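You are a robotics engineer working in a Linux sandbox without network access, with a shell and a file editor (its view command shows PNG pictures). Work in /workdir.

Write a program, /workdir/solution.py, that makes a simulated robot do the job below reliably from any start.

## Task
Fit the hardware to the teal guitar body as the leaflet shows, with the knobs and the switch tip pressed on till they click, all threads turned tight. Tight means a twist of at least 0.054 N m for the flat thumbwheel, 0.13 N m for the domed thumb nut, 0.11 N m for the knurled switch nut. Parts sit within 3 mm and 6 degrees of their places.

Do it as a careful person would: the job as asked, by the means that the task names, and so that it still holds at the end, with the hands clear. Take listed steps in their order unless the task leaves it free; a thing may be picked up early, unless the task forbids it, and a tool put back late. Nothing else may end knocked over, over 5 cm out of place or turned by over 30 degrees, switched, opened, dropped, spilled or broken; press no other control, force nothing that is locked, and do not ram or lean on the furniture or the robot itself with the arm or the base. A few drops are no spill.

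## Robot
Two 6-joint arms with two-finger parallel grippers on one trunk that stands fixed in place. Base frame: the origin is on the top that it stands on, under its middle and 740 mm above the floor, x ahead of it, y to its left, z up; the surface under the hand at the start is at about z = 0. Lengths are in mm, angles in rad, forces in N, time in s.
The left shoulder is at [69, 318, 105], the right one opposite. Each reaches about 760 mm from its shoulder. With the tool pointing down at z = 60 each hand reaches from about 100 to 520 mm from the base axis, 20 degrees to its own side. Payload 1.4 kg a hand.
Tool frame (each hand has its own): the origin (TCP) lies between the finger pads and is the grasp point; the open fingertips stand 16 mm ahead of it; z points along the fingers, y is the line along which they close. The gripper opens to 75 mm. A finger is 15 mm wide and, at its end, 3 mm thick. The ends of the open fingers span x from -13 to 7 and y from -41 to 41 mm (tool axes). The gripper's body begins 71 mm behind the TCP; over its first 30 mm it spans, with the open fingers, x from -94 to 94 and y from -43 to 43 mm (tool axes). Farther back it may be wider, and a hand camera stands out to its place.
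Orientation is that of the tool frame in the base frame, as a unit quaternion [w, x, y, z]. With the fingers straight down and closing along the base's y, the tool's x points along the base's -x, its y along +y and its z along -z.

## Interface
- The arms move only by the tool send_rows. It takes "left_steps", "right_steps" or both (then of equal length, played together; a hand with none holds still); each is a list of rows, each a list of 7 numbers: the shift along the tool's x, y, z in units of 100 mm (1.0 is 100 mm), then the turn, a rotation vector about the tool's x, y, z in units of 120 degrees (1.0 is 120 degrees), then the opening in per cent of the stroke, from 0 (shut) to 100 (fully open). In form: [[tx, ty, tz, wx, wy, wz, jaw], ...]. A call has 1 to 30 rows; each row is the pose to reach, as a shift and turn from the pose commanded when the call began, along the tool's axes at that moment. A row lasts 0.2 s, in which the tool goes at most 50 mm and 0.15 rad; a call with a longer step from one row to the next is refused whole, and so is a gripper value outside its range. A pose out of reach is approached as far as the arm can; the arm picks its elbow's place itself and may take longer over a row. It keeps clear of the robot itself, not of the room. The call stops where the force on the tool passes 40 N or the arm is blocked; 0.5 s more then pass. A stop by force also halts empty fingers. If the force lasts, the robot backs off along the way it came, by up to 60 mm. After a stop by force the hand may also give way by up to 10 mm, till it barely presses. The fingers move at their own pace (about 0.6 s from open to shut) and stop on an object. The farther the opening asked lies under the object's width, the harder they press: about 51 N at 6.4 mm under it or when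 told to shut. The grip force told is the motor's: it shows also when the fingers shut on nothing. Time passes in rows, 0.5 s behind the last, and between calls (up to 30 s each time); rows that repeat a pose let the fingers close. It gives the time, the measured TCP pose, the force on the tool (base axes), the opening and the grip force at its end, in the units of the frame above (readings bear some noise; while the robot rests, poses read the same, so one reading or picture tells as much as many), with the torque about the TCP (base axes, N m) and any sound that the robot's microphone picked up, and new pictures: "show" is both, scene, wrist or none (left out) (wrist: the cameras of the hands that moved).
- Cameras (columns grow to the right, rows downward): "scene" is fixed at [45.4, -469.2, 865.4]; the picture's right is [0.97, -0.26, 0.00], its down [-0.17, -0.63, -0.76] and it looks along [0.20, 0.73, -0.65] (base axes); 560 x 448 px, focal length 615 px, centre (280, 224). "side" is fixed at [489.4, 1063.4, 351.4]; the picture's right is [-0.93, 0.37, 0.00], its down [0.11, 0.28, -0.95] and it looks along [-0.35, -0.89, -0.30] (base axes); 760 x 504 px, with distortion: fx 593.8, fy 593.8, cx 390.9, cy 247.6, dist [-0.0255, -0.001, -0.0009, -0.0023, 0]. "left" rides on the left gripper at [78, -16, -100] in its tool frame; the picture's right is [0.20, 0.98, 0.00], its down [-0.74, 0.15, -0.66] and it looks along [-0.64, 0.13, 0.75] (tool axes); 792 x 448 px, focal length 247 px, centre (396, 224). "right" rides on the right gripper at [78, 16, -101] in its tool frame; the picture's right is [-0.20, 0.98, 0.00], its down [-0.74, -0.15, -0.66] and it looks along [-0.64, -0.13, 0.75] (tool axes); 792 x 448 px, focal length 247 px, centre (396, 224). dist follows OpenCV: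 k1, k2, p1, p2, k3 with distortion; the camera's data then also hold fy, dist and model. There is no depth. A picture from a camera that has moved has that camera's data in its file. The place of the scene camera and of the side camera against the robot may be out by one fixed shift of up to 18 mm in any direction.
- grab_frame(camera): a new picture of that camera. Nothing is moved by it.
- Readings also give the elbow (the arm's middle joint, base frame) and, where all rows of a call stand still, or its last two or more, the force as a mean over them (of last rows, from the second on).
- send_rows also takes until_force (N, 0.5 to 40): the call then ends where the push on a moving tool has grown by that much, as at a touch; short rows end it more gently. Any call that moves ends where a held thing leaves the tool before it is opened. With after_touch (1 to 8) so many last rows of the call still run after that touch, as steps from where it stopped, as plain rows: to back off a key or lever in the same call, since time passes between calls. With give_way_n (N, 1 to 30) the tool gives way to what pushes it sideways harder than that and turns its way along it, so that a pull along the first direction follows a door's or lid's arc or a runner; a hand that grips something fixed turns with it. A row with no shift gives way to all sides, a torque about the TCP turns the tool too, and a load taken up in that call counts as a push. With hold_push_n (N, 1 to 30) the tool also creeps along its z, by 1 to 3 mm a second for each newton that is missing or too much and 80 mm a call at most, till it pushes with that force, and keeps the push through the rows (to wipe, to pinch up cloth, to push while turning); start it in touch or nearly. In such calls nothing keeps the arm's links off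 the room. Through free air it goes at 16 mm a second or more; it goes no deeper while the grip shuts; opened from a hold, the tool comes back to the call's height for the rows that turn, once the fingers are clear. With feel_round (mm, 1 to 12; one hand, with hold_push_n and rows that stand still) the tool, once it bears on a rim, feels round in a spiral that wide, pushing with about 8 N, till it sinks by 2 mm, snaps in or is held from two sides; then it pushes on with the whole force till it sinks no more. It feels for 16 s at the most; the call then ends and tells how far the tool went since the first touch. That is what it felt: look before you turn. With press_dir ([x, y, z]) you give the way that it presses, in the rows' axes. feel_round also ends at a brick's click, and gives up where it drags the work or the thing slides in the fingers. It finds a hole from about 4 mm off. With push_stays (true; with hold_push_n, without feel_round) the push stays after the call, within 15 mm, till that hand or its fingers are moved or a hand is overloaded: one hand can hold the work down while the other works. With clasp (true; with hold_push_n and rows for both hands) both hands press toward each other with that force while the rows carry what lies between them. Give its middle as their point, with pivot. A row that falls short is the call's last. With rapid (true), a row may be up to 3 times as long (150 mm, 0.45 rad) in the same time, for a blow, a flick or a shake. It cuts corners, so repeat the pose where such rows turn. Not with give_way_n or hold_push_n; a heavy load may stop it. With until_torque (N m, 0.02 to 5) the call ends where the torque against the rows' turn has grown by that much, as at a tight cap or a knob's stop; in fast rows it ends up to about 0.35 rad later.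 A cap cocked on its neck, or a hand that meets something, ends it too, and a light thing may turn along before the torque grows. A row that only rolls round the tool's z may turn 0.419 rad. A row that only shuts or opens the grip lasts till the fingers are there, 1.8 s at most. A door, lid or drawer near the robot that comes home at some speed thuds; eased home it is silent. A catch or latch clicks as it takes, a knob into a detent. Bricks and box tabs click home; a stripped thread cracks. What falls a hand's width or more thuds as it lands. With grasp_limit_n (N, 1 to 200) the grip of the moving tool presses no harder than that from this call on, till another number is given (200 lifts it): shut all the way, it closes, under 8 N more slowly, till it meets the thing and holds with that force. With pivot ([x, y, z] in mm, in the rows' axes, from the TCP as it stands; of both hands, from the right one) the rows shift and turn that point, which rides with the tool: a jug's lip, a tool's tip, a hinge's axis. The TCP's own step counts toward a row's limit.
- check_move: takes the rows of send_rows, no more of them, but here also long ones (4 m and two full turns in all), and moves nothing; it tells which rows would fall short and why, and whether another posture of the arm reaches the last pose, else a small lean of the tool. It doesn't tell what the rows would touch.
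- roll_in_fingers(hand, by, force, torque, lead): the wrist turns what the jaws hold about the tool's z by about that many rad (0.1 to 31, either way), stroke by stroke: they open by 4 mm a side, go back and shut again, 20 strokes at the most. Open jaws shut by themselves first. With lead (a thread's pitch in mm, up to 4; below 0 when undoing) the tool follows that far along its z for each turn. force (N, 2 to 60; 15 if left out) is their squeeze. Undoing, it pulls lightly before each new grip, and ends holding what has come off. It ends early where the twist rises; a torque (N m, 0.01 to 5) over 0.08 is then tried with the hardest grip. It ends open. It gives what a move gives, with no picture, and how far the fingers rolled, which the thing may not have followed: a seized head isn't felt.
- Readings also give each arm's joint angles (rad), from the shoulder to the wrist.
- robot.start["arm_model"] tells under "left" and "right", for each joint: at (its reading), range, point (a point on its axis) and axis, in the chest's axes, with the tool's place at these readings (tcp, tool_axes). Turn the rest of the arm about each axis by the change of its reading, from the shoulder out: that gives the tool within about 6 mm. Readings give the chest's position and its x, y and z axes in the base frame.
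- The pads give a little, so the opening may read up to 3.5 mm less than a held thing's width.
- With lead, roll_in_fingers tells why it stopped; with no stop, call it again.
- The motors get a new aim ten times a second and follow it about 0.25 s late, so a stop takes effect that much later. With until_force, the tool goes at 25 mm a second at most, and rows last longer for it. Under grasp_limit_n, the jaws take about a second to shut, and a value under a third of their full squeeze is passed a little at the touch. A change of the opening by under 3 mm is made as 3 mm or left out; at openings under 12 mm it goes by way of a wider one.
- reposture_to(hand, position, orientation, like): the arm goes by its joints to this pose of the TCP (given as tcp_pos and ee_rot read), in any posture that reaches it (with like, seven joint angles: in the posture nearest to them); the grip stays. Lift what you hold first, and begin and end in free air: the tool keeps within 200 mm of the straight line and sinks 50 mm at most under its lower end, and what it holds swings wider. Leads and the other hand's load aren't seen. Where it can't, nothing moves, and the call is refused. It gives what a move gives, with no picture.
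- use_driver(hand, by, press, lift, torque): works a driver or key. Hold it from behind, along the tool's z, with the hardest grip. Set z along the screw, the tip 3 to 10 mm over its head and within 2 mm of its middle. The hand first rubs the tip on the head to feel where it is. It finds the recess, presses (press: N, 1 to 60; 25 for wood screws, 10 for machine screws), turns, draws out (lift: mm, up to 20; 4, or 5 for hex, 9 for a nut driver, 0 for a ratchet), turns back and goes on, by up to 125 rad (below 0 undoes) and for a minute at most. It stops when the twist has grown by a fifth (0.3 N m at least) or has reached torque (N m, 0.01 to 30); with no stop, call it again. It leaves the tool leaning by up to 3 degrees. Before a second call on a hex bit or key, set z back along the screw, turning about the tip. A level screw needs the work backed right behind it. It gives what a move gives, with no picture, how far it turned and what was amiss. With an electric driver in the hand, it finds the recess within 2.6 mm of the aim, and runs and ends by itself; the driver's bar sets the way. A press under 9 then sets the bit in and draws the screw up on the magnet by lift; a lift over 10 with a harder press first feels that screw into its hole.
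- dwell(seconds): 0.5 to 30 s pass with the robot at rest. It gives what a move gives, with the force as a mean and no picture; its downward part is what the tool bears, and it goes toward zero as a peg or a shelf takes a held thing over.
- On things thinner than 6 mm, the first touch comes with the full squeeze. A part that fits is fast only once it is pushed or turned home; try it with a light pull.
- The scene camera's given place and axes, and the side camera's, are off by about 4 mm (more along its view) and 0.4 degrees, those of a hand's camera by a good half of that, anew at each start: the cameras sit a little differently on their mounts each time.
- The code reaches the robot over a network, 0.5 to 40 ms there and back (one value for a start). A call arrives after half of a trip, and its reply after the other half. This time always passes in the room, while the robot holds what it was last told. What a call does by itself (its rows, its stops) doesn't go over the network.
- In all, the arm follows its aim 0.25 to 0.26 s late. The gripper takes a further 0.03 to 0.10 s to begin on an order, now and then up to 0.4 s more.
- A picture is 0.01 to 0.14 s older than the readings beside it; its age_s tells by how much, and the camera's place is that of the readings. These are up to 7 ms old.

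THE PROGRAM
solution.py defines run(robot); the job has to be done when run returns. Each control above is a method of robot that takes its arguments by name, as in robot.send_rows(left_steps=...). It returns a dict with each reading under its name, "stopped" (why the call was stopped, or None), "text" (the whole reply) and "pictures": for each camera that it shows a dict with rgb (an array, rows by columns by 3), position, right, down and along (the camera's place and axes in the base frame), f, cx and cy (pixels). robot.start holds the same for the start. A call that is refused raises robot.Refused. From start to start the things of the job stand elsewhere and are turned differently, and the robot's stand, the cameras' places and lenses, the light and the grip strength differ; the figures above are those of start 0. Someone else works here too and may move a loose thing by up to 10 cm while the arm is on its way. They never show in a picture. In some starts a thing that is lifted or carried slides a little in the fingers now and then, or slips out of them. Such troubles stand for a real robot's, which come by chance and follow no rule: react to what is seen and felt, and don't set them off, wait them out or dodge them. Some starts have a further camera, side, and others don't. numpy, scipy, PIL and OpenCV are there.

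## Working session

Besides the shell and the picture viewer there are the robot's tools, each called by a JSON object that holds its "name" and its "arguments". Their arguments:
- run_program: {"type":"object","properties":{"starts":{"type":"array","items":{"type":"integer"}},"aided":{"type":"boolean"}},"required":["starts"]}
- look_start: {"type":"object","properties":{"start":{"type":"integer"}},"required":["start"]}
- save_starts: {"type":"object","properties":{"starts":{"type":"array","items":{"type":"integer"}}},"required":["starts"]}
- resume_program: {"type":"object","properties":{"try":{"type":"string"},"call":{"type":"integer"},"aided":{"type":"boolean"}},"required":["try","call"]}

Start 0 reads:
time_s: 0.0
left_tcp_pos: [187.1, 627.9, 113.3]
left_ee_rot: [-0.003, -0.001, 1.0, 0.006]
left_contact_force: [0.2, -0.5, 0.1]
left_wrist_torque: [0.01, -0.01, 0.01]
left_finger_gap: 74.9
left_grasp_force: 0.1
left_joint angles: [-1.086, 0.37, 0.0, 1.431, 1.332, 1.581, -1.084]
left_elbow: [114.1, 401.9, 350.9]
right_tcp_pos: [398.2, -297.4, 120.7]
right_ee_rot: [-0.014, 0.001, 1.0, 0.001]
right_contact_force: [0.3, -0.1, 0.6]
right_wrist_torque: [0.01, -0.02, 0.01]
right_finger_gap: 74.9
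right_grasp_force: 0.1
right_joint angles: [0.005, 0.459, 0.0, 1.281, 1.429, 1.569, 0.007]
right_elbow: [197.0, -298.9, 342.2]
chest position: [0.1, 0.0, 105.0]
chest axes: [[1.0, 0.0, 0.0], [0.0, 1.0, 0.0], [0.0, 0.0, 1.0]]
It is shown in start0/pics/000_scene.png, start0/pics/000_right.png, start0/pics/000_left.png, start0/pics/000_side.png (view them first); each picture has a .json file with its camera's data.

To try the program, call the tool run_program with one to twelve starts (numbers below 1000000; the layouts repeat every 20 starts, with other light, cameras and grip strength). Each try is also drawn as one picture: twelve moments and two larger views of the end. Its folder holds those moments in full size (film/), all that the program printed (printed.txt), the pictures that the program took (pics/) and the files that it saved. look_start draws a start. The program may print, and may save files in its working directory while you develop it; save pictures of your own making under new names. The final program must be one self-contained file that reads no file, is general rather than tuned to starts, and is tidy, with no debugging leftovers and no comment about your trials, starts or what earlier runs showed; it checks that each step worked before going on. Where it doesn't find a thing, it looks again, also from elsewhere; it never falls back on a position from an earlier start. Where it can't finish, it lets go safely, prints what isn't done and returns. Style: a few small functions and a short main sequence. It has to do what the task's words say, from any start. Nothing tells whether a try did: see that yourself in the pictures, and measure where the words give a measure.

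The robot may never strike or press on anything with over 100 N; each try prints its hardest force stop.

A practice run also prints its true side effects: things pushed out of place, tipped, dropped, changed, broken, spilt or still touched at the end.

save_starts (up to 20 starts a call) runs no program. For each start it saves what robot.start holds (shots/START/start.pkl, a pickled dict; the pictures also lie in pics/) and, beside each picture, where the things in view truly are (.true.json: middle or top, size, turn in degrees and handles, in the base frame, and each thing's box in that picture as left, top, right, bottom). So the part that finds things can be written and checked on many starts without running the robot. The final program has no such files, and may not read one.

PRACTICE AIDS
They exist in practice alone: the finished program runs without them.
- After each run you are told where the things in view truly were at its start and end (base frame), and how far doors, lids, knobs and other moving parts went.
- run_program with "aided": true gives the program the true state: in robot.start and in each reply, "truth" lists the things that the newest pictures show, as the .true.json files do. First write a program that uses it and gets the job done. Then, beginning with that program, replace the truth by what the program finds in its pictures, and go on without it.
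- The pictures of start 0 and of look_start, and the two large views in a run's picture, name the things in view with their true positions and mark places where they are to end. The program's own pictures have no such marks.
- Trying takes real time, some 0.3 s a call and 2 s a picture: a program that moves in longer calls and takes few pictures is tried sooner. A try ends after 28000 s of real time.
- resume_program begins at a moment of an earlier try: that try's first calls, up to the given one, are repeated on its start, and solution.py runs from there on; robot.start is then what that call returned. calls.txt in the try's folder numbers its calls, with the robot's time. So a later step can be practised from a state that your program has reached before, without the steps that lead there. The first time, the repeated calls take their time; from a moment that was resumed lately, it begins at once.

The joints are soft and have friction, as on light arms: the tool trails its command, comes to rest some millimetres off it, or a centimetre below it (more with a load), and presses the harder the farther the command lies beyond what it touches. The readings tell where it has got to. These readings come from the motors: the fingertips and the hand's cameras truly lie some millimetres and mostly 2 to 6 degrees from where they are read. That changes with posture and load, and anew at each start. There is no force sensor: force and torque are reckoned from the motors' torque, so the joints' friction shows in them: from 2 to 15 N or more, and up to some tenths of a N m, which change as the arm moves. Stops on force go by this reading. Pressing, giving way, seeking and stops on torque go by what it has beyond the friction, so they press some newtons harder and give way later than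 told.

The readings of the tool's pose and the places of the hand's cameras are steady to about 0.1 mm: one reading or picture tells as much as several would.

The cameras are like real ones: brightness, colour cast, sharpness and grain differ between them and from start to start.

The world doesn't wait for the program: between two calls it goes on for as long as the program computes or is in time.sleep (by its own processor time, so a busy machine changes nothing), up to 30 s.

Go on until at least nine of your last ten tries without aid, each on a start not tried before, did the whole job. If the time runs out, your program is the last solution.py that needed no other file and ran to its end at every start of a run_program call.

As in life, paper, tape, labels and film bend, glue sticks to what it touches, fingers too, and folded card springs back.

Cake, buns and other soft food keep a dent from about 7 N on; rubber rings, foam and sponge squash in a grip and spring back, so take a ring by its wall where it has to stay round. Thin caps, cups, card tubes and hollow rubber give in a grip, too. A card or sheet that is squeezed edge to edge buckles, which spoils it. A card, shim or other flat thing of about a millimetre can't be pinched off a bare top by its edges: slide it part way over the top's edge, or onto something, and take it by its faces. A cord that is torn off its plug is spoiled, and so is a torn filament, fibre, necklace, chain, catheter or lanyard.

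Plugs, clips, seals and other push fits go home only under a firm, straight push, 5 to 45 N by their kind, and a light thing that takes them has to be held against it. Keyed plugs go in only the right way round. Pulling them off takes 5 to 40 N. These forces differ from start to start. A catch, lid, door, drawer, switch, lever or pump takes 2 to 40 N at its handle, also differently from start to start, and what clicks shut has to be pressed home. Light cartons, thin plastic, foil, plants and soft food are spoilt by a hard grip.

```bash
cd /workdir && ls -laR . | head -60 && nproc && free -g && python3 -c "import numpy, scipy, cv2, PIL; print(numpy.__version__, scipy.__version__, cv2.__version__, PIL.__version__)"; cat start0/pics/*.json | head -150
```

```text
.:
total 16
drwxr-xr-x  4 agent agent 4096 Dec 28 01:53 .
drwxr-xr-x 22 root  root  4096 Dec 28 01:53 ..
drwxr-xr-x  2 agent agent 4096 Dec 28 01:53 pics
drwxr-xr-x  3 agent agent 4096 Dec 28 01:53 start0

./pics:
total 8
drwxr-xr-x 2 agent agent 4096 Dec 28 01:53 .
drwxr-xr-x 4 agent agent 4096 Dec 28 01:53 ..

./start0:
total 12
drwxr-xr-x 3 agent agent 4096 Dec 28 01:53 .
drwxr-xr-x 4 agent agent 4096 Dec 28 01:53 ..
drwxr-xr-x 2 agent agent 4096 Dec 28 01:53 pics

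./start0/pics:
total 2192
drwxr-xr-x 2 agent agent   4096 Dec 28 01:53 .
drwxr-xr-x 3 agent agent   4096 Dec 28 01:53 ..
-rw-r--r-- 1 agent agent    194 Jan  1  1970 000_left.json
-rw-r--r-- 1 agent agent 596312 Jan  1  1970 000_left.png
-rw-r--r-- 1 agent agent    194 Jan  1  1970 000_right.json
-rw-r--r-- 1 agent agent 556506 Jan  1  1970 000_right.png
-rw-r--r-- 1 agent agent    194 Jan  1  1970 000_scene.json
-rw-r--r-- 1 agent agent 434934 Jan  1  1970 000_scene.png
-rw-r--r-- 1 agent agent    275 Jan  1  1970 000_side.json
-rw-r--r-- 1 agent agent 623002 Jan  1  1970 000_side.png
2
               total        used        free      shared  buff/cache   available
Mem:               3           0           3           0           0           3
Swap:              0           0           0
2.3.5 1.16.1 4.12.0 12.3.0
{"position": [109.2, 610.1, 215.1], "right": [-0.2049, 0.9787, 0.0117], "down": [0.7418, 0.1475, 0.6542], "along": [0.6386, 0.1427, -0.7562], "f": 247.4, "cx": 396.0, "cy": 224.0, "age_s": 0.04}{"position": [323.9, -281.7, 224.7], "right": [0.2041, 0.979, -0.005], "down": [0.756, -0.1544, 0.636], "along": [0.6219, -0.1336, -0.7716], "f": 247.4, "cx": 396.0, "cy": 224.0, "age_s": 0.039}{"position": [45.4, -469.2, 865.4], "right": [0.9655, -0.2605, 0.0], "down": [-0.1704, -0.6316, -0.7563], "along": [0.197, 0.7302, -0.6542], "f": 615.4, "cx": 280.0, "cy": 224.0, "age_s": 0.024}{"position": [489.4, 1063.4, 351.4], "right": [-0.9297, 0.3682, 0.0], "down": [0.1097, 0.277, -0.9546], "along": [-0.3515, -0.8875, -0.2979], "f": 593.8, "cx": 390.9, "cy": 247.6, "fy": 593.8, "dist": [-0.0255, -0.001, -0.0009, -0.0023, 0], "model": "radial", "age_s": 0.056}
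```

View /workdir/start0/pics/000_scene.png

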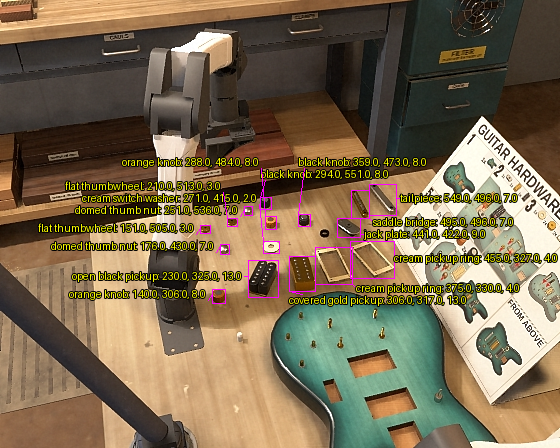

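View /workdir/start0/pics/000_right.png

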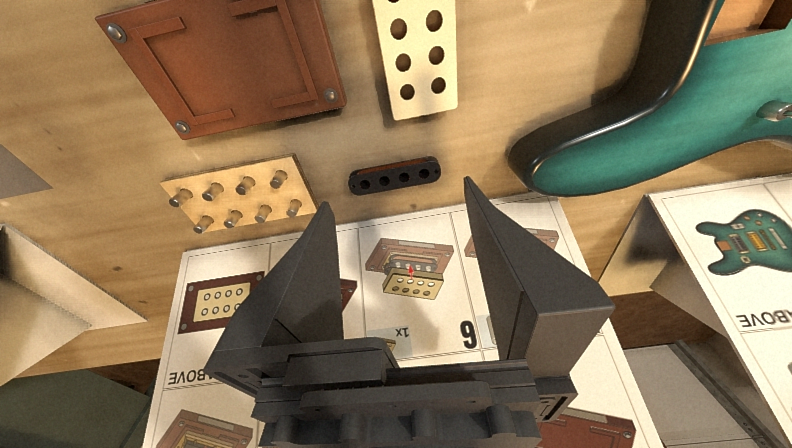

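View /workdir/start0/pics/000_left.png

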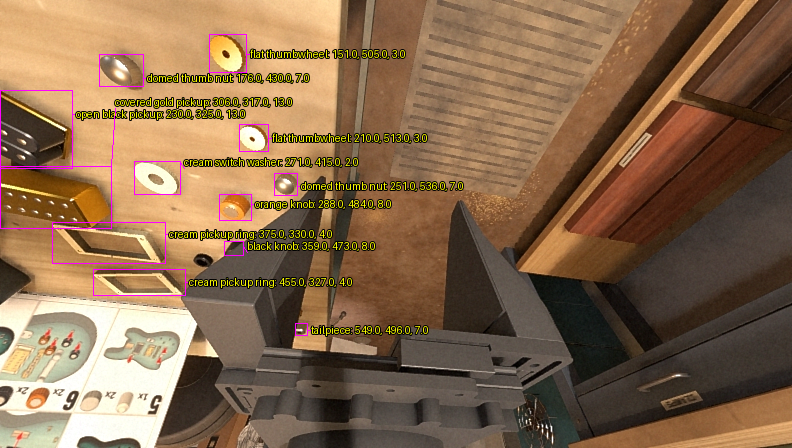

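View /workdir/start0/pics/000_side.png

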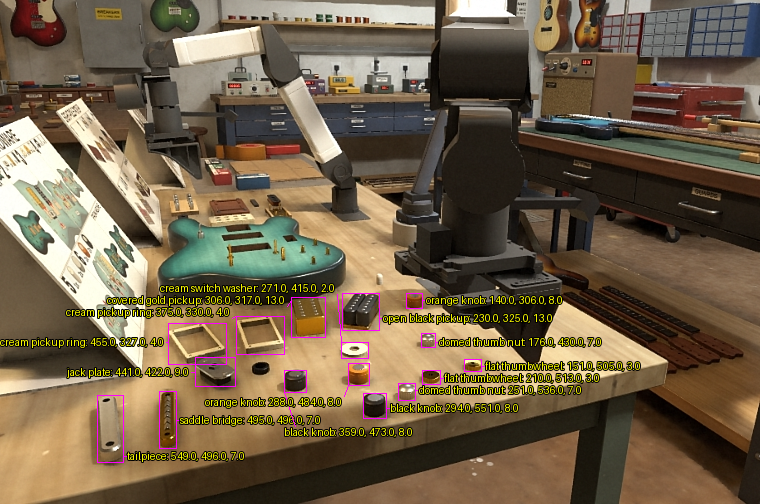

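{"name": "save_starts", "arguments": {"starts": [0,1,2,3,4,5,6,7,8,9,10,11,12,13,14,15,16,17,18,19]}}

```text
shots/0: start.pkl, pics/000_scene.true.json, pics/000_right.true.json, pics/000_left.true.json, pics/000_side.true.json
shots/1: start.pkl, pics/000_scene.true.json, pics/000_right.true.json, pics/000_left.true.json, pics/000_side.true.json
shots/2: start.pkl, pics/000_scene.true.json, pics/000_right.true.json, pics/000_left.true.json, pics/000_side.true.json
shots/3: start.pkl, pics/000_scene.true.json, pics/000_right.true.json, pics/000_left.true.json, pics/000_side.true.json
shots/4: start.pkl, pics/000_scene.true.json, pics/000_right.true.json, pics/000_left.true.json, pics/000_side.true.json
shots/5: start.pkl, pics/000_scene.true.json, pics/000_right.true.json, pics/000_left.true.json, pics/000_side.true.json
shots/6: start.pkl, pics/000_scene.true.json, pics/000_right.true.json, pics/000_left.true.json, pics/000_side.true.json
shots/7: start.pkl, pics/000_scene.true.json, pics/000_right.true.json, pics/000_left.true.json, pics/000_side.true.json
shots/8: start.pkl, pics/000_scene.true.json, pics/000_right.true.json, pics/000_left.true.json, pics/000_side.true.json
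shots/9: start.pkl, pics/000_scene.true.json, pics/000_right.true.json, pics/000_left.true.json, pics/000_side.true.json
shots/10: start.pkl, pics/000_scene.true.json, pics/000_right.true.json, pics/000_left.true.json, pics/000_side.true.json
shots/11: start.pkl, pics/000_scene.true.json, pics/000_right.true.json, pics/000_left.true.json, pics/000_side.true.json
shots/12: start.pkl, pics/000_scene.true.json, pics/000_right.true.json, pics/000_left.true.json, pics/000_side.true.json
shots/13: start.pkl, pics/000_scene.true.json, pics/000_right.true.json, pics/000_left.true.json, pics/000_side.true.json
shots/14: start.pkl, pics/000_scene.true.json, pics/000_right.true.json, pics/000_left.true.json, pics/000_side.true.json
shots/15: start.pkl, pics/000_scene.true.json, pics/000_right.true.json, pics/000_left.true.json, pics/000_side.true.json
shots/16: start.pkl, pics/000_scene.true.json, pics/000_right.true.json, pics/000_left.true.json, pics/000_side.true.json
shots/17: start.pkl, pics/000_scene.true.json, pics/000_right.true.json, pics/000_left.true.json, pics/000_side.true.json
shots/18: start.pkl, pics/000_scene.true.json, pics/000_right.true.json, pics/000_left.true.json, pics/000_side.true.json
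shots/19: start.pkl, pics/000_scene.true.json, pics/000_right.true.json, pics/000_left.true.json, pics/000_side.true.json
```

{"name": "look_start", "arguments": {"start": 1}}

```text
time_s: 0.0
left_tcp_pos: [397.4, 297.1, 116.5]
left_ee_rot: [-0.01, 0.0, 1.0, -0.002]
left_contact_force: [0.0, 0.1, 0.3]
left_wrist_torque: [-0.03, 0.03, -0.04]
left_finger_gap: 75.0
left_grasp_force: 0.0
left_joint angles: [0.005, 0.449, 0.0, 1.311, 1.403, 1.567, 0.007]
left_elbow: [193.9, 298.9, 343.1]
right_tcp_pos: [397.1, -297.1, 123.7]
right_ee_rot: [-0.016, -0.001, 1.0, 0.003]
right_contact_force: [0.4, 0.1, 0.4]
right_wrist_torque: [-0.02, 0.0, -0.01]
right_finger_gap: 75.0
right_grasp_force: 0.0
right_joint angles: [0.005, 0.459, 0.0, 1.269, 1.445, 1.566, 0.005]
right_elbow: [196.9, -299.1, 342.0]
chest position: [0.0, -0.1, 105.2]
chest axes: [[1.0, 0.0, 0.0], [0.0, 1.0, 0.0], [0.0, 0.0, 1.0]]
pictures: runs/002_start1/pics/000_scene.png, runs/002_start1/pics/000_right.png, runs/002_start1/pics/000_left.png, runs/002_start1/pics/000_side.png
```

```bash
cd /workdir && ls shots/0 shots/0/pics runs runs/*; for c in scene side left right; do echo $c; cat shots/0/pics/000_$c.true.json; echo; done; python3 -c "
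import pickle
s=pickle.load(open('shots/0/start.pkl','rb'))
for k,v in s.items():
    if k=='pictures':
        for c,p in v.items(): print(c,{a:(b.shape if a=='rgb' else b) for a,b in p.items()})
    else: print(k,repr(v))
"
```

```text
runs:
002_start1

runs/002_start1:
pics

shots/0:
pics
start.pkl

shots/0/pics:
000_left.json
000_left.png
000_left.true.json
000_right.json
000_right.png
000_right.true.json
000_scene.json
000_scene.png
000_scene.true.json
000_side.json
000_side.png
000_side.true.json
scene
{"time_s": 0.0, "things": [{"name": "open black pickup", "centre": [230.0, 325.0, 13.0], "size": [38.0, 70.0, 26.0], "yaw": -34.0, "tilt": 0, "foot_top_z": [0.0, 26.0], "box": [248, 260, 278, 297]}, {"name": "cream pickup ring", "centre": [375.0, 330.0, 4.0], "size": [48.0, 90.0, 8.0], "yaw": 0.0, "tilt": 0, "foot_top_z": [0.0, 8.0], "box": [315, 247, 352, 284]}, {"name": "covered gold pickup", "centre": [306.0, 317.0, 13.0], "size": [38.0, 70.0, 26.0], "yaw": -7.0, "tilt": 0, "foot_top_z": [0.0, 26.0], "box": [289, 256, 315, 291]}, {"name": "cream pickup ring", "centre": [455.0, 327.0, 4.0], "size": [48.0, 90.0, 8.0], "yaw": 12.0, "tilt": 0, "foot_top_z": [0.0, 8.0], "box": [350, 241, 394, 278]}, {"name": "saddle bridge", "centre": [495.0, 496.0, 7.0], "size": [14.0, 90.0, 13.0], "yaw": -2.0, "tilt": 0, "foot_top_z": [0.0, 13.0], "box": [351, 190, 369, 218]}, {"name": "tailpiece", "centre": [549.0, 496.0, 7.0], "size": [18.0, 102.0, 14.0], "yaw": 5.0, "tilt": 0, "foot_top_z": [0.0, 14.0], "box": [369, 184, 396, 215]}, {"name": "jack plate", "centre": [441.0, 422.0, 9.0], "size": [55.0, 28.0, 18.0], "yaw": -64.0, "tilt": 0, "foot_top_z": [0.0, 18.0], "box": [337, 218, 360, 237]}, {"name": "cream switch washer", "centre": [271.0, 415.0, 2.0], "size": [34.0, 34.0, 4.0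], "yaw": -67.0, "tilt": 0, "foot_top_z": [0.0, 4.0], "box": [263, 241, 279, 253]}, {"name": "flat thumbwheel", "centre": [151.0, 505.0, 3.0], "size": [21.0, 21.0, 6.0], "yaw": -61.0, "tilt": 0, "foot_top_z": [0.0, 6.0], "box": [200, 225, 210, 233]}, {"name": "domed thumb nut", "centre": [251.0, 536.0, 7.0], "size": [18.0, 18.0, 13.0], "yaw": -86.0, "tilt": 0, "foot_top_z": [0.0, 13.0], "box": [244, 206, 252, 215]}, {"name": "flat thumbwheel", "centre": [210.0, 513.0, 3.0], "size": [21.0, 21.0, 6.0], "yaw": -62.0, "tilt": 0, "foot_top_z": [0.0, 6.0], "box": [227, 218, 237, 226]}, {"name": "domed thumb nut", "centre": [176.0, 430.0, 7.0], "size": [18.0, 18.0, 13.0], "yaw": -87.0, "tilt": 0, "foot_top_z": [0.0, 13.0], "box": [220, 244, 229, 254]}, {"name": "black knob", "centre": [294.0, 551.0, 8.0], "size": [24.0, 24.0, 16.0], "yaw": -86.0, "tilt": 0, "foot_top_z": [0.0, 16.0], "box": [260, 197, 271, 209]}, {"name": "black knob", "centre": [359.0, 473.0, 8.0], "size": [24.0, 24.0, 16.0], "yaw": -71.0, "tilt": 0, "foot_top_z": [0.0, 16.0], "box": [298, 214, 310, 226]}, {"name": "orange knob", "centre": [288.0, 484.0, 8.0], "size": [24.0, 24.0, 16.0], "yaw": -87.0, "tilt": 0, "foot_top_z": [0.0, 16.0], "box": [265, 216, 276, 229]}, {"name": "orange knob", "centre": [140.0, 306.0, 8.0], "size": [24.0, 24.0, 16.0], "yaw": -126.0, "tilt": 0, "foot_top_z": [0.0, 16.0], "box": [212, 289, 225, 303]}]}
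side
{"time_s": 0.0, "things": [{"name": "open black pickup", "centre": [230.0, 325.0, 13.0], "size": [38.0, 70.0, 26.0], "yaw": -34.0, "tilt": 0, "foot_top_z": [0.0, 26.0], "box": [342, 293, 379, 330]}, {"name": "cream pickup ring", "centre": [375.0, 330.0, 4.0], "size": [48.0, 90.0, 8.0], "yaw": 0.0, "tilt": 0, "foot_top_z": [0.0, 8.0], "box": [236, 316, 284, 354]}, {"name": "covered gold pickup", "centre": [306.0, 317.0, 13.0], "size": [38.0, 70.0, 26.0], "yaw": -7.0, "tilt": 0, "foot_top_z": [0.0, 26.0], "box": [291, 297, 325, 337]}, {"name": "cream pickup ring", "centre": [455.0, 327.0, 4.0], "size": [48.0, 90.0, 8.0], "yaw": 12.0, "tilt": 0, "foot_top_z": [0.0, 8.0], "box": [168, 323, 226, 364]}, {"name": "saddle bridge", "centre": [495.0, 496.0, 7.0], "size": [14.0, 90.0, 13.0], "yaw": -2.0, "tilt": 0, "foot_top_z": [0.0, 13.0], "box": [159, 391, 176, 448]}, {"name": "tailpiece", "centre": [549.0, 496.0, 7.0], "size": [18.0, 102.0, 14.0], "yaw": 5.0, "tilt": 0, "foot_top_z": [0.0, 14.0], "box": [97, 395, 123, 462]}, {"name": "jack plate", "centre": [441.0, 422.0, 9.0], "size": [55.0, 28.0, 18.0], "yaw": -64.0, "tilt": 0, "foot_top_z": [0.0, 18.0], "box": [195, 357, 235, 386]}, {"name": "cream switch washer", "centre": [271.0, 415.0, 2.0], "size": [34.0, 34.0, 4.0], "yaw": -67.0, "tilt": 0, "foot_top_z": [0.0, 4.0], "box": [341, 342, 368, 358]}, {"name": "flat thumbwheel", "centre": [151.0, 505.0, 3.0], "size": [21.0, 21.0, 6.0], "yaw": -61.0, "tilt": 0, "foot_top_z": [0.0, 6.0], "box": [464, 359, 481, 371]}, {"name": "domed thumb nut", "centre": [251.0, 536.0, 7.0], "size": [18.0, 18.0, 13.0], "yaw": -86.0, "tilt": 0, "foot_top_z": [0.0, 13.0], "box": [398, 383, 415, 400]}, {"name": "flat thumbwheel", "centre": [210.0, 513.0, 3.0], "size": [21.0, 21.0, 6.0], "yaw":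 -62.0, "tilt": 0, "foot_top_z": [0.0, 6.0], "box": [422, 370, 440, 384]}, {"name": "domed thumb nut", "centre": [176.0, 430.0, 7.0], "size": [18.0, 18.0, 13.0], "yaw": -87.0, "tilt": 0, "foot_top_z": [0.0, 13.0], "box": [421, 333, 435, 347]}, {"name": "black knob", "centre": [294.0, 551.0, 8.0], "size": [24.0, 24.0, 16.0], "yaw": -86.0, "tilt": 0, "foot_top_z": [0.0, 16.0], "box": [363, 393, 386, 418]}, {"name": "black knob", "centre": [359.0, 473.0, 8.0], "size": [24.0, 24.0, 16.0], "yaw": -71.0, "tilt": 0, "foot_top_z": [0.0, 16.0], "box": [284, 370, 306, 392]}, {"name": "orange knob", "centre": [288.0, 484.0, 8.0], "size": [24.0, 24.0, 16.0], "yaw": -87.0, "tilt": 0, "foot_top_z": [0.0, 16.0], "box": [348, 363, 369, 385]}, {"name": "orange knob", "centre": [140.0, 306.0, 8.0], "size": [24.0, 24.0, 16.0], "yaw": -126.0, "tilt": 0, "foot_top_z": [0.0, 16.0], "box": [406, 293, 422, 308]}]}
left
{"time_s": 0.0, "things": [{"name": "open black pickup", "centre": [230.0, 325.0, 13.0], "size": [38.0, 70.0, 26.0], "yaw": -34.0, "tilt": 0, "foot_top_z": [0.0, 26.0], "box": [0, 90, 72, 168]}, {"name": "cream pickup ring", "centre": [375.0, 330.0, 4.0], "size": [48.0, 90.0, 8.0], "yaw": 0.0, "tilt": 0, "foot_top_z": [0.0, 8.0], "box": [52, 222, 165, 263]}, {"name": "covered gold pickup", "centre": [306.0, 317.0, 13.0], "size": [38.0, 70.0, 26.0], "yaw": -7.0, "tilt": 0, "foot_top_z": [0.0, 26.0], "box": [0, 166, 111, 228]}, {"name": "cream pickup ring", "centre": [455.0, 327.0, 4.0], "size": [48.0, 90.0, 8.0], "yaw": 12.0, "tilt": 0, "foot_top_z": [0.0, 8.0], "box": [93, 269, 185, 295]}, {"name": "saddle bridge", "centre": [495.0, 496.0, 7.0], "size": [14.0, 90.0, 13.0], "yaw": -2.0, "tilt": 0, "foot_top_z": [0.0, 13.0]}, {"name": "tailpiece", "centre": [549.0, 496.0, 7.0], "size":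 [18.0, 102.0, 14.0], "yaw": 5.0, "tilt": 0, "foot_top_z": [0.0, 14.0], "box": [295, 323, 307, 335]}, {"name": "jack plate", "centre": [441.0, 422.0, 9.0], "size": [55.0, 28.0, 18.0], "yaw": -64.0, "tilt": 0, "foot_top_z": [0.0, 18.0]}, {"name": "cream switch washer", "centre": [271.0, 415.0, 2.0], "size": [34.0, 34.0, 4.0], "yaw": -67.0, "tilt": 0, "foot_top_z": [0.0, 4.0], "box": [134, 161, 180, 194]}, {"name": "flat thumbwheel", "centre": [151.0, 505.0, 3.0], "size": [21.0, 21.0, 6.0], "yaw": -61.0, "tilt": 0, "foot_top_z": [0.0, 6.0], "box": [209, 34, 246, 72]}, {"name": "domed thumb nut", "centre": [251.0, 536.0, 7.0], "size": [18.0, 18.0, 13.0], "yaw": -86.0, "tilt": 0, "foot_top_z": [0.0, 13.0], "box": [274, 173, 297, 195]}, {"name": "flat thumbwheel", "centre": [210.0, 513.0, 3.0], "size": [21.0, 21.0, 6.0], "yaw": -62.0, "tilt": 0, "foot_top_z": [0.0, 6.0], "box": [239, 124, 268, 151]}, {"name": "domed thumb nut", "centre": [176.0, 430.0, 7.0], "size": [18.0, 18.0, 13.0], "yaw": -87.0, "tilt": 0, "foot_top_z": [0.0, 13.0], "box": [99, 54, 143, 86]}, {"name": "black knob", "centre": [294.0, 551.0, 8.0], "size": [24.0, 24.0, 16.0], "yaw": -86.0, "tilt": 0, "foot_top_z": [0.0, 16.0]}, {"name": "black knob", "centre": [359.0, 473.0, 8.0], "size": [24.0, 24.0, 16.0], "yaw": -71.0, "tilt": 0, "foot_top_z": [0.0, 16.0], "box": [224, 241, 243, 255]}, {"name": "orange knob", "centre": [288.0, 484.0, 8.0], "size": [24.0, 24.0, 16.0], "yaw": -87.0, "tilt": 0, "foot_top_z": [0.0, 16.0], "box": [219, 194, 251, 220]}, {"name": "orange knob", "centre": [140.0, 306.0, 8.0], "size": [24.0, 24.0, 16.0], "yaw": -126.0, "tilt": 0, "foot_top_z": [0.0, 16.0]}]}
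right
{"time_s": 0.0, "things": [{"name": "open black pickup", "centre": [230.0, 325.0, 13.0], "size": [38.0, 70.0, 26.0], "yaw": -34.0, "tilt": 0, "foot_top_z": [0.0, 26.0]}, {"name": "cream pickup ring", "centre": [375.0, 330.0, 4.0], "size": [48.0, 90.0, 8.0], "yaw": 0.0, "tilt": 0, "foot_top_z": [0.0, 8.0]}, {"name": "covered gold pickup", "centre": [306.0, 317.0, 13.0], "size": [38.0, 70.0, 26.0], "yaw": -7.0, "tilt": 0, "foot_top_z": [0.0, 26.0]}, {"name": "cream pickup ring", "centre": [455.0, 327.0, 4.0], "size": [48.0, 90.0, 8.0], "yaw": 12.0, "tilt": 0, "foot_top_z": [0.0, 8.0]}, {"name": "saddle bridge", "centre": [495.0, 496.0, 7.0], "size": [14.0, 90.0, 13.0], "yaw": -2.0, "tilt": 0, "foot_top_z": [0.0, 13.0]}, {"name": "tailpiece", "centre": [549.0, 496.0, 7.0], "size": [18.0, 102.0, 14.0], "yaw": 5.0, "tilt": 0, "foot_top_z": [0.0, 14.0]}, {"name": "jack plate", "centre": [441.0, 422.0, 9.0], "size": [55.0, 28.0, 18.0], "yaw": -64.0, "tilt": 0, "foot_top_z": [0.0, 18.0]}, {"name": "cream switch washer", "centre": [271.0, 415.0, 2.0], "size": [34.0, 34.0, 4.0], "yaw": -67.0, "tilt": 0, "foot_top_z": [0.0, 4.0]}, {"name": "flat thumbwheel", "centre": [151.0, 505.0, 3.0], "size": [21.0, 21.0, 6.0], "yaw": -61.0, "tilt": 0, "foot_top_z": [0.0, 6.0]}, {"name": "domed thumb nut", "centre": [251.0, 536.0, 7.0], "size": [18.0, 18.0, 13.0], "yaw": -86.0, "tilt": 0, "foot_top_z": [0.0, 13.0]}, {"name": "flat thumbwheel", "centre": [210.0, 513.0, 3.0], "size": [21.0, 21.0, 6.0], "yaw": -62.0, "tilt": 0, "foot_top_z": [0.0, 6.0]}, {"name": "domed thumb nut", "centre": [176.0, 430.0, 7.0], "size": [18.0, 18.0, 13.0], "yaw": -87.0, "tilt": 0, "foot_top_z": [0.0, 13.0]}, {"name": "black knob", "centre": [294.0, 551.0, 8.0], "size": [24.0, 24.0, 16.0], "yaw": -86.0, "tilt":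 0, "foot_top_z": [0.0, 16.0]}, {"name": "black knob", "centre": [359.0, 473.0, 8.0], "size": [24.0, 24.0, 16.0], "yaw": -71.0, "tilt": 0, "foot_top_z": [0.0, 16.0]}, {"name": "orange knob", "centre": [288.0, 484.0, 8.0], "size": [24.0, 24.0, 16.0], "yaw": -87.0, "tilt": 0, "foot_top_z": [0.0, 16.0]}, {"name": "orange knob", "centre": [140.0, 306.0, 8.0], "size": [24.0, 24.0, 16.0], "yaw": -126.0, "tilt": 0, "foot_top_z": [0.0, 16.0]}]}
stopped None
text 'time_s: 0.0\nleft_tcp_pos: [187.1, 627.9, 113.3]\nleft_ee_rot: [-0.003, -0.001, 1.0, 0.006]\nleft_contact_force: [0.2, -0.5, 0.1]\nleft_wrist_torque: [0.01, -0.01, 0.01]\nleft_finger_gap: 74.9\nleft_grasp_force: 0.1\nleft_joint angles: [-1.086, 0.37, 0.0, 1.431, 1.332, 1.581, -1.084]\nleft_elbow: [114.1, 401.9, 350.9]\nright_tcp_pos: [398.2, -297.4, 120.7]\nright_ee_rot: [-0.014, 0.001, 1.0, 0.001]\nright_contact_force: [0.3, -0.1, 0.6]\nright_wrist_torque: [0.01, -0.02, 0.01]\nright_finger_gap: 74.9\nright_grasp_force: 0.1\nright_joint angles: [0.005, 0.459, 0.0, 1.281, 1.429, 1.569, 0.007]\nright_elbow: [197.0, -298.9, 342.2]\nchest position: [0.1, 0.0, 105.0]\nchest axes: [[1.0, 0.0, 0.0], [0.0, 1.0, 0.0], [0.0, 0.0, 1.0]]'
time_s 0.0
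left_tcp_pos [187.1, 627.9, 113.3]
left_ee_rot [-0.003, -0.001, 1.0, 0.006]
left_contact_force [0.2, -0.5, 0.1]
left_wrist_torque [0.01, -0.01, 0.01]
left_finger_gap 74.9
left_grasp_force 0.1
left_joint angles [-1.086, 0.37, 0.0, 1.431, 1.332, 1.581, -1.084]
left_elbow [114.1, 401.9, 350.9]
right_tcp_pos [398.2, -297.4, 120.7]
right_ee_rot [-0.014, 0.001, 1.0, 0.001]
right_contact_force [0.3, -0.1, 0.6]
right_wrist_torque [0.01, -0.02, 0.01]
right_finger_gap 74.9
right_grasp_force 0.1
right_joint angles [0.005, 0.459, 0.0, 1.281, 1.429, 1.569, 0.007]
right_elbow [197.0, -298.9, 342.2]
chest position [0.1, 0.0, 105.0]
chest axes [[1.0, 0.0, 0.0], [0.0, 1.0, 0.0], [0.0, 0.0, 1.0]]
scene {'position': array([  45.4, -469.2,  865.4]), 'right': array([ 0.9655, -0.2605,  0.    ]), 'down': array([-0.1704, -0.6316, -0.7563]), 'along': array([ 0.197 ,  0.7302, -0.6542]), 'f': 615.4, 'cx': 280.0, 'cy': 224.0, 'age_s': 0.024, 'rgb': (448, 560, 3)}
right {'position': array([ 323.9, -281.7,  224.7]), 'right': array([ 0.2041,  0.979 , -0.005 ]), 'down': array([ 0.756 , -0.1544,  0.636 ]), 'along': array([ 0.6219, -0.1336, -0.7716]), 'f': 247.4, 'cx': 396.0, 'cy': 224.0, 'age_s': 0.039, 'rgb': (448, 792, 3)}
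left {'position': array([109.2, 610.1, 215.1]), 'right': array([-0.2049,  0.9787,  0.0117]), 'down': array([0.7418, 0.1475, 0.6542]), 'along': array([ 0.6386,  0.1427, -0.7562]), 'f': 247.4, 'cx': 396.0, 'cy': 224.0, 'age_s': 0.04, 'rgb': (448, 792, 3)}
side {'position': array([ 489.4, 1063.4,  351.4]), 'right': array([-0.9297,  0.3682,  0.    ]), 'down': array([ 0.1097,  0.277 , -0.9546]), 'along': array([-0.3515, -0.8875, -0.2979]), 'f': 593.8, 'cx': 390.9, 'cy': 247.6, 'fy': 593.8, 'dist': array([-0.0255, -0.001 , -0.0009, -0.0023,  0.    ]), 'model': 'radial', 'age_s': 0.056, 'rgb': (504, 760, 3)}
arm_model {'left': {'at': [-1.08542, 0.37071, 0.0, 1.43082, 1.33204, 1.58057, -1.08315], 'range': [[-2.58309, 3.01942], [-1.53589, 2.05949], [0.0, 0.0], [0.03491, 3.05433], [-1.53589, 1.53589], [0.03491, 3.10669], [-2.05949, 2.05949]], 'point': [[60.0, 300.0, -40.9], [69.4, 317.7, 0.0], [69.4, 317.7, 0.0], [114.0, 402.3, 246.1], [231.6, 625.4, 248.5], [250.3, 660.9, 174.8], [231.7, 626.3, 139.2]], 'axis': [[0.0, 0.0, -1.0], [-0.8845, 0.4665, 0.0], [0.0, 0.0, 0.0], [-0.8845, 0.4665, 0.0], [-0.8845, 0.4665, 0.0], [0.4665, 0.8845, 0.008], [0.0049, -0.0116, 0.9999]], 'slides': [False, False, False, False, False, False, False], 'tcp': [187.1, 627.8, 8.4], 'tool_axes': [[-1.0, -0.0024, 0.0048], [-0.0024, 0.9999, 0.0117], [-0.0049, 0.0116, -0.9999]]}, 'right': {'at': [0.00593, 0.4585, 0.0, 1.28125, 1.42908, 1.56923, 0.00698], 'range': [[-2.58309, 3.01942], [-1.53589, 2.05949], [0.0, 0.0], [0.03491, 3.05433], [-1.53589, 1.53589], [0.03491, 3.10669], [-2.05949, 2.05949]], 'point': [[60.0, -300.0, -40.9], [80.0, -299.9, 0.0], [80.0, -299.9, 0.0], [196.8, -299.2, 236.8], [448.4, -297.7, 254.8], [485.9, -297.5, 179.7], [445.5, -297.7, 145.5]], 'axis': [[0.0, 0.0, 1.0], [-0.0059, 1.0, 0.0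], [0.0, 0.0, 0.0], [-0.0059, 1.0, 0.0], [-0.0059, 1.0, 0.0], [-0.9996, -0.0059, 0.027], [-0.0271, 0.0014, -0.9996]], 'slides': [False, False, False, False, False, False, False], 'tcp': [397.9, -297.4, 15.7], 'tool_axes': [[-0.9996, 0.0011, 0.0271], [0.0011, 1.0, 0.0013], [-0.0271, 0.0014, -0.9996]]}}
```

View /workdir/runs/002_start1/pics/000_scene.png

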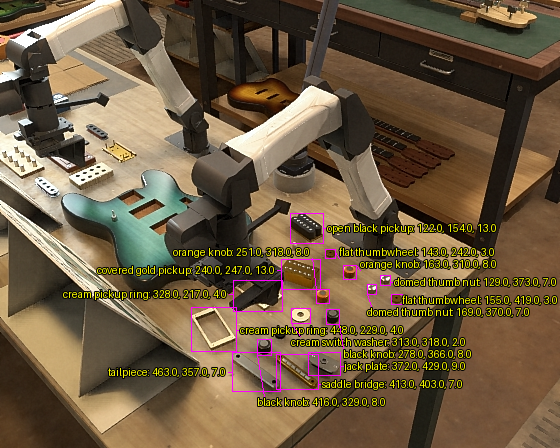

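View /workdir/runs/002_start1/pics/000_left.png

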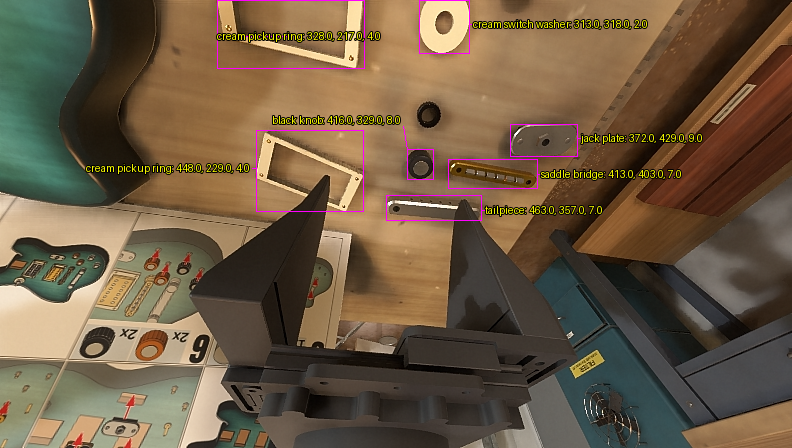

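```bash
cd /workdir && mkdir -p dev view && cat > dev/mont.py <<'E'
import pickle, numpy as np, cv2, json
for cam in ['scene','side','left','right']:
    ims=[]
    for s in range(20):
        st=pickle.load(open(f'shots/{s}/start.pkl','rb'))
        if cam not in st['pictures']: continue
        im=st['pictures'][cam]['rgb'][:,:,::-1].copy()
        cv2.putText(im,str(s),(5,30),0,1,(0,0,255),2)
        ims.append(im)
    print(cam,set(i.shape for i in ims))
    H=max(i.shape[0] for i in ims); W=max(i.shape[1] for i in ims)
    ims=[cv2.copyMakeBorder(i,0,H-i.shape[0],0,W-i.shape[1],0) for i in ims]
    n=3 if cam=='scene' else 2
    per=n*3
    for k in range(0,len(ims),per):
        g=ims[k:k+per]
        while len(g)%n: g.append(np.zeros_like(ims[0]))
        cv2.imwrite(f'view/m_{cam}_{k//per}.jpg',np.vstack([np.hstack(g[i:i+n]) for i in range(0,len(g),n)]),[1,92])
for s in range(20):
    st=pickle.load(open(f'shots/{s}/start.pkl','rb'))
    p=st['pictures']
    print(s,st['left_tcp_pos'],st['right_tcp_pos'],st['chest position'],'scene',p['scene']['position'],p['scene']['f'],'side',p['side']['position'] if 'side' in p else None, p['left']['f'],p['left'].get('dist'))
E
python3 dev/mont.py
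```

```text
scene {(448, 560, 3)}
side {(504, 760, 3)}
left {(448, 792, 3)}
right {(448, 792, 3)}
0 [187.1, 627.9, 113.3] [398.2, -297.4, 120.7] [0.1, 0.0, 105.0] scene [  45.4 -469.2  865.4] 615.4 side [ 489.4 1063.4  351.4] 247.4 None
1 [397.4, 297.1, 116.5] [397.1, -297.1, 123.7] [0.0, -0.1, 105.2] scene [910.2 863.4 826.7] 615.4 side [-379.3  674.5  525. ] 247.4 None
2 [397.5, 297.1, 109.7] [398.6, -297.0, 118.4] [-0.2, -0.1, 105.1] scene [-291.  -434.   765.5] 615.4 side [  9.9 851.8 456.5] 247.4 None
3 [185.4, 625.1, 113.2] [398.4, -297.1, 119.7] [0.1, -0.0, 104.7] scene [ -15.7 -396.1  899.2] 612.5 side [621.1 953.1 503.8] 247.4 None
4 [394.9, 297.4, 113.7] [397.7, -297.1, 120.5] [0.1, 0.1, 105.0] scene [ -84.8 -423.5  866. ] 583.1 side [-57.  912.8 378.9] 247.4 None
5 [186.6, 627.4, 115.1] [395.1, -296.8, 122.5] [0.1, -0.1, 105.1] scene [-146.7 -448.2  800.9] 561.3 side [ 989.3 1096.   566.2] 247.4 None
6 [398.9, 296.9, 118.5] [397.6, -296.9, 121.1] [-0.0, -0.1, 105.0] scene [  60.2 -521.6  855.5] 554.8 side [827.2 634.1 309.4] 247.4 None
7 [396.5, 296.7, 113.8] [397.7, -297.0, 121.2] [0.1, 0.1, 105.2] scene [-150.  -427.4  872.6] 568.4 side [-111.1  827.8  422.4] 247.4 None
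8 [188.2, 627.3, 112.9] [397.9, -297.0, 120.6] [0.0, 0.1, 105.1] scene [979.1 606.8 473.4] 491.8 side [-411.4 1243.   455.2] 247.4 None
9 [396.8, 296.9, 113.7] [397.2, -297.0, 120.7] [-0.1, 0.2, 105.2] scene [-162.8 -395.3  861.9] 590.2 side [-620.6 -804.5  542.5] 247.4 None
10 [186.7, 628.3, 112.4] [398.0, -296.4, 120.4] [-0.2, 0.0, 105.1] scene [ 423.3 -531.2  774.5] 615.4 side [-244.5  986.3  315.8] 247.4 None
11 [187.7, 628.1, 110.6] [398.1, -297.0, 120.1] [0.1, 0.0, 105.1] scene [-292.2  889.2  360.2] 615.4 side [706.7 930.5 359.9] 247.4 None
12 [398.5, 296.9, 110.2] [398.3, -297.2, 119.1] [0.2, -0.1, 105.3] scene [ -97.8 -386.4  913.1] 550.8 side [ 207.9 -851.8  367.6] 247.4 None
13 [158.1, 537.6, 120.4] [398.6, -297.5, 119.9] [0.1, -0.1, 105.2] scene [  10.3 -611.2  763.5] 551.4 side [ 501.2 1001.9  525.1] 247.4 None
14 [398.6, 297.2, 114.4] [398.3, -296.7, 119.4] [0.1, -0.1, 104.9] scene [ -50.4 -437.4  914.3] 555.2 side [ 298.8 1273.6  381.2] 247.4 None
15 [187.8, 628.0, 114.2] [398.5, -297.1, 119.3] [-0.1, -0.1, 104.9] scene [980.8 512.8 718.9] 569.7 side [-289.2 -589.6  568.9] 247.4 None
16 [187.0, 628.2, 112.1] [398.3, -297.1, 120.3] [-0.0, 0.2, 105.0] scene [ -98.4 -439.7  819.2] 599.3 side [934.3 704.9 474. ] 247.4 None
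17 [396.6, 296.8, 117.2] [398.0, -297.5, 124.2] [-0.4, 0.1, 104.9] scene [-222.3 -403.3  842.6] 584.7 side [-207.4 -751.   341.5] 247.4 None
18 [396.8, 296.9, 113.8] [398.0, -297.1, 120.7] [-0.1, 0.1, 104.8] scene [ -84.4 -435.2  830.1] 547.8 side [246.6 835.6 491.4] 247.4 None
19 [186.4, 627.7, 113.8] [397.8, -297.1, 121.1] [0.2, 0.1, 104.9] scene [998.7  26.4 776.4] 615.4 side [-435.   930.7  335.4] 247.4 None
```

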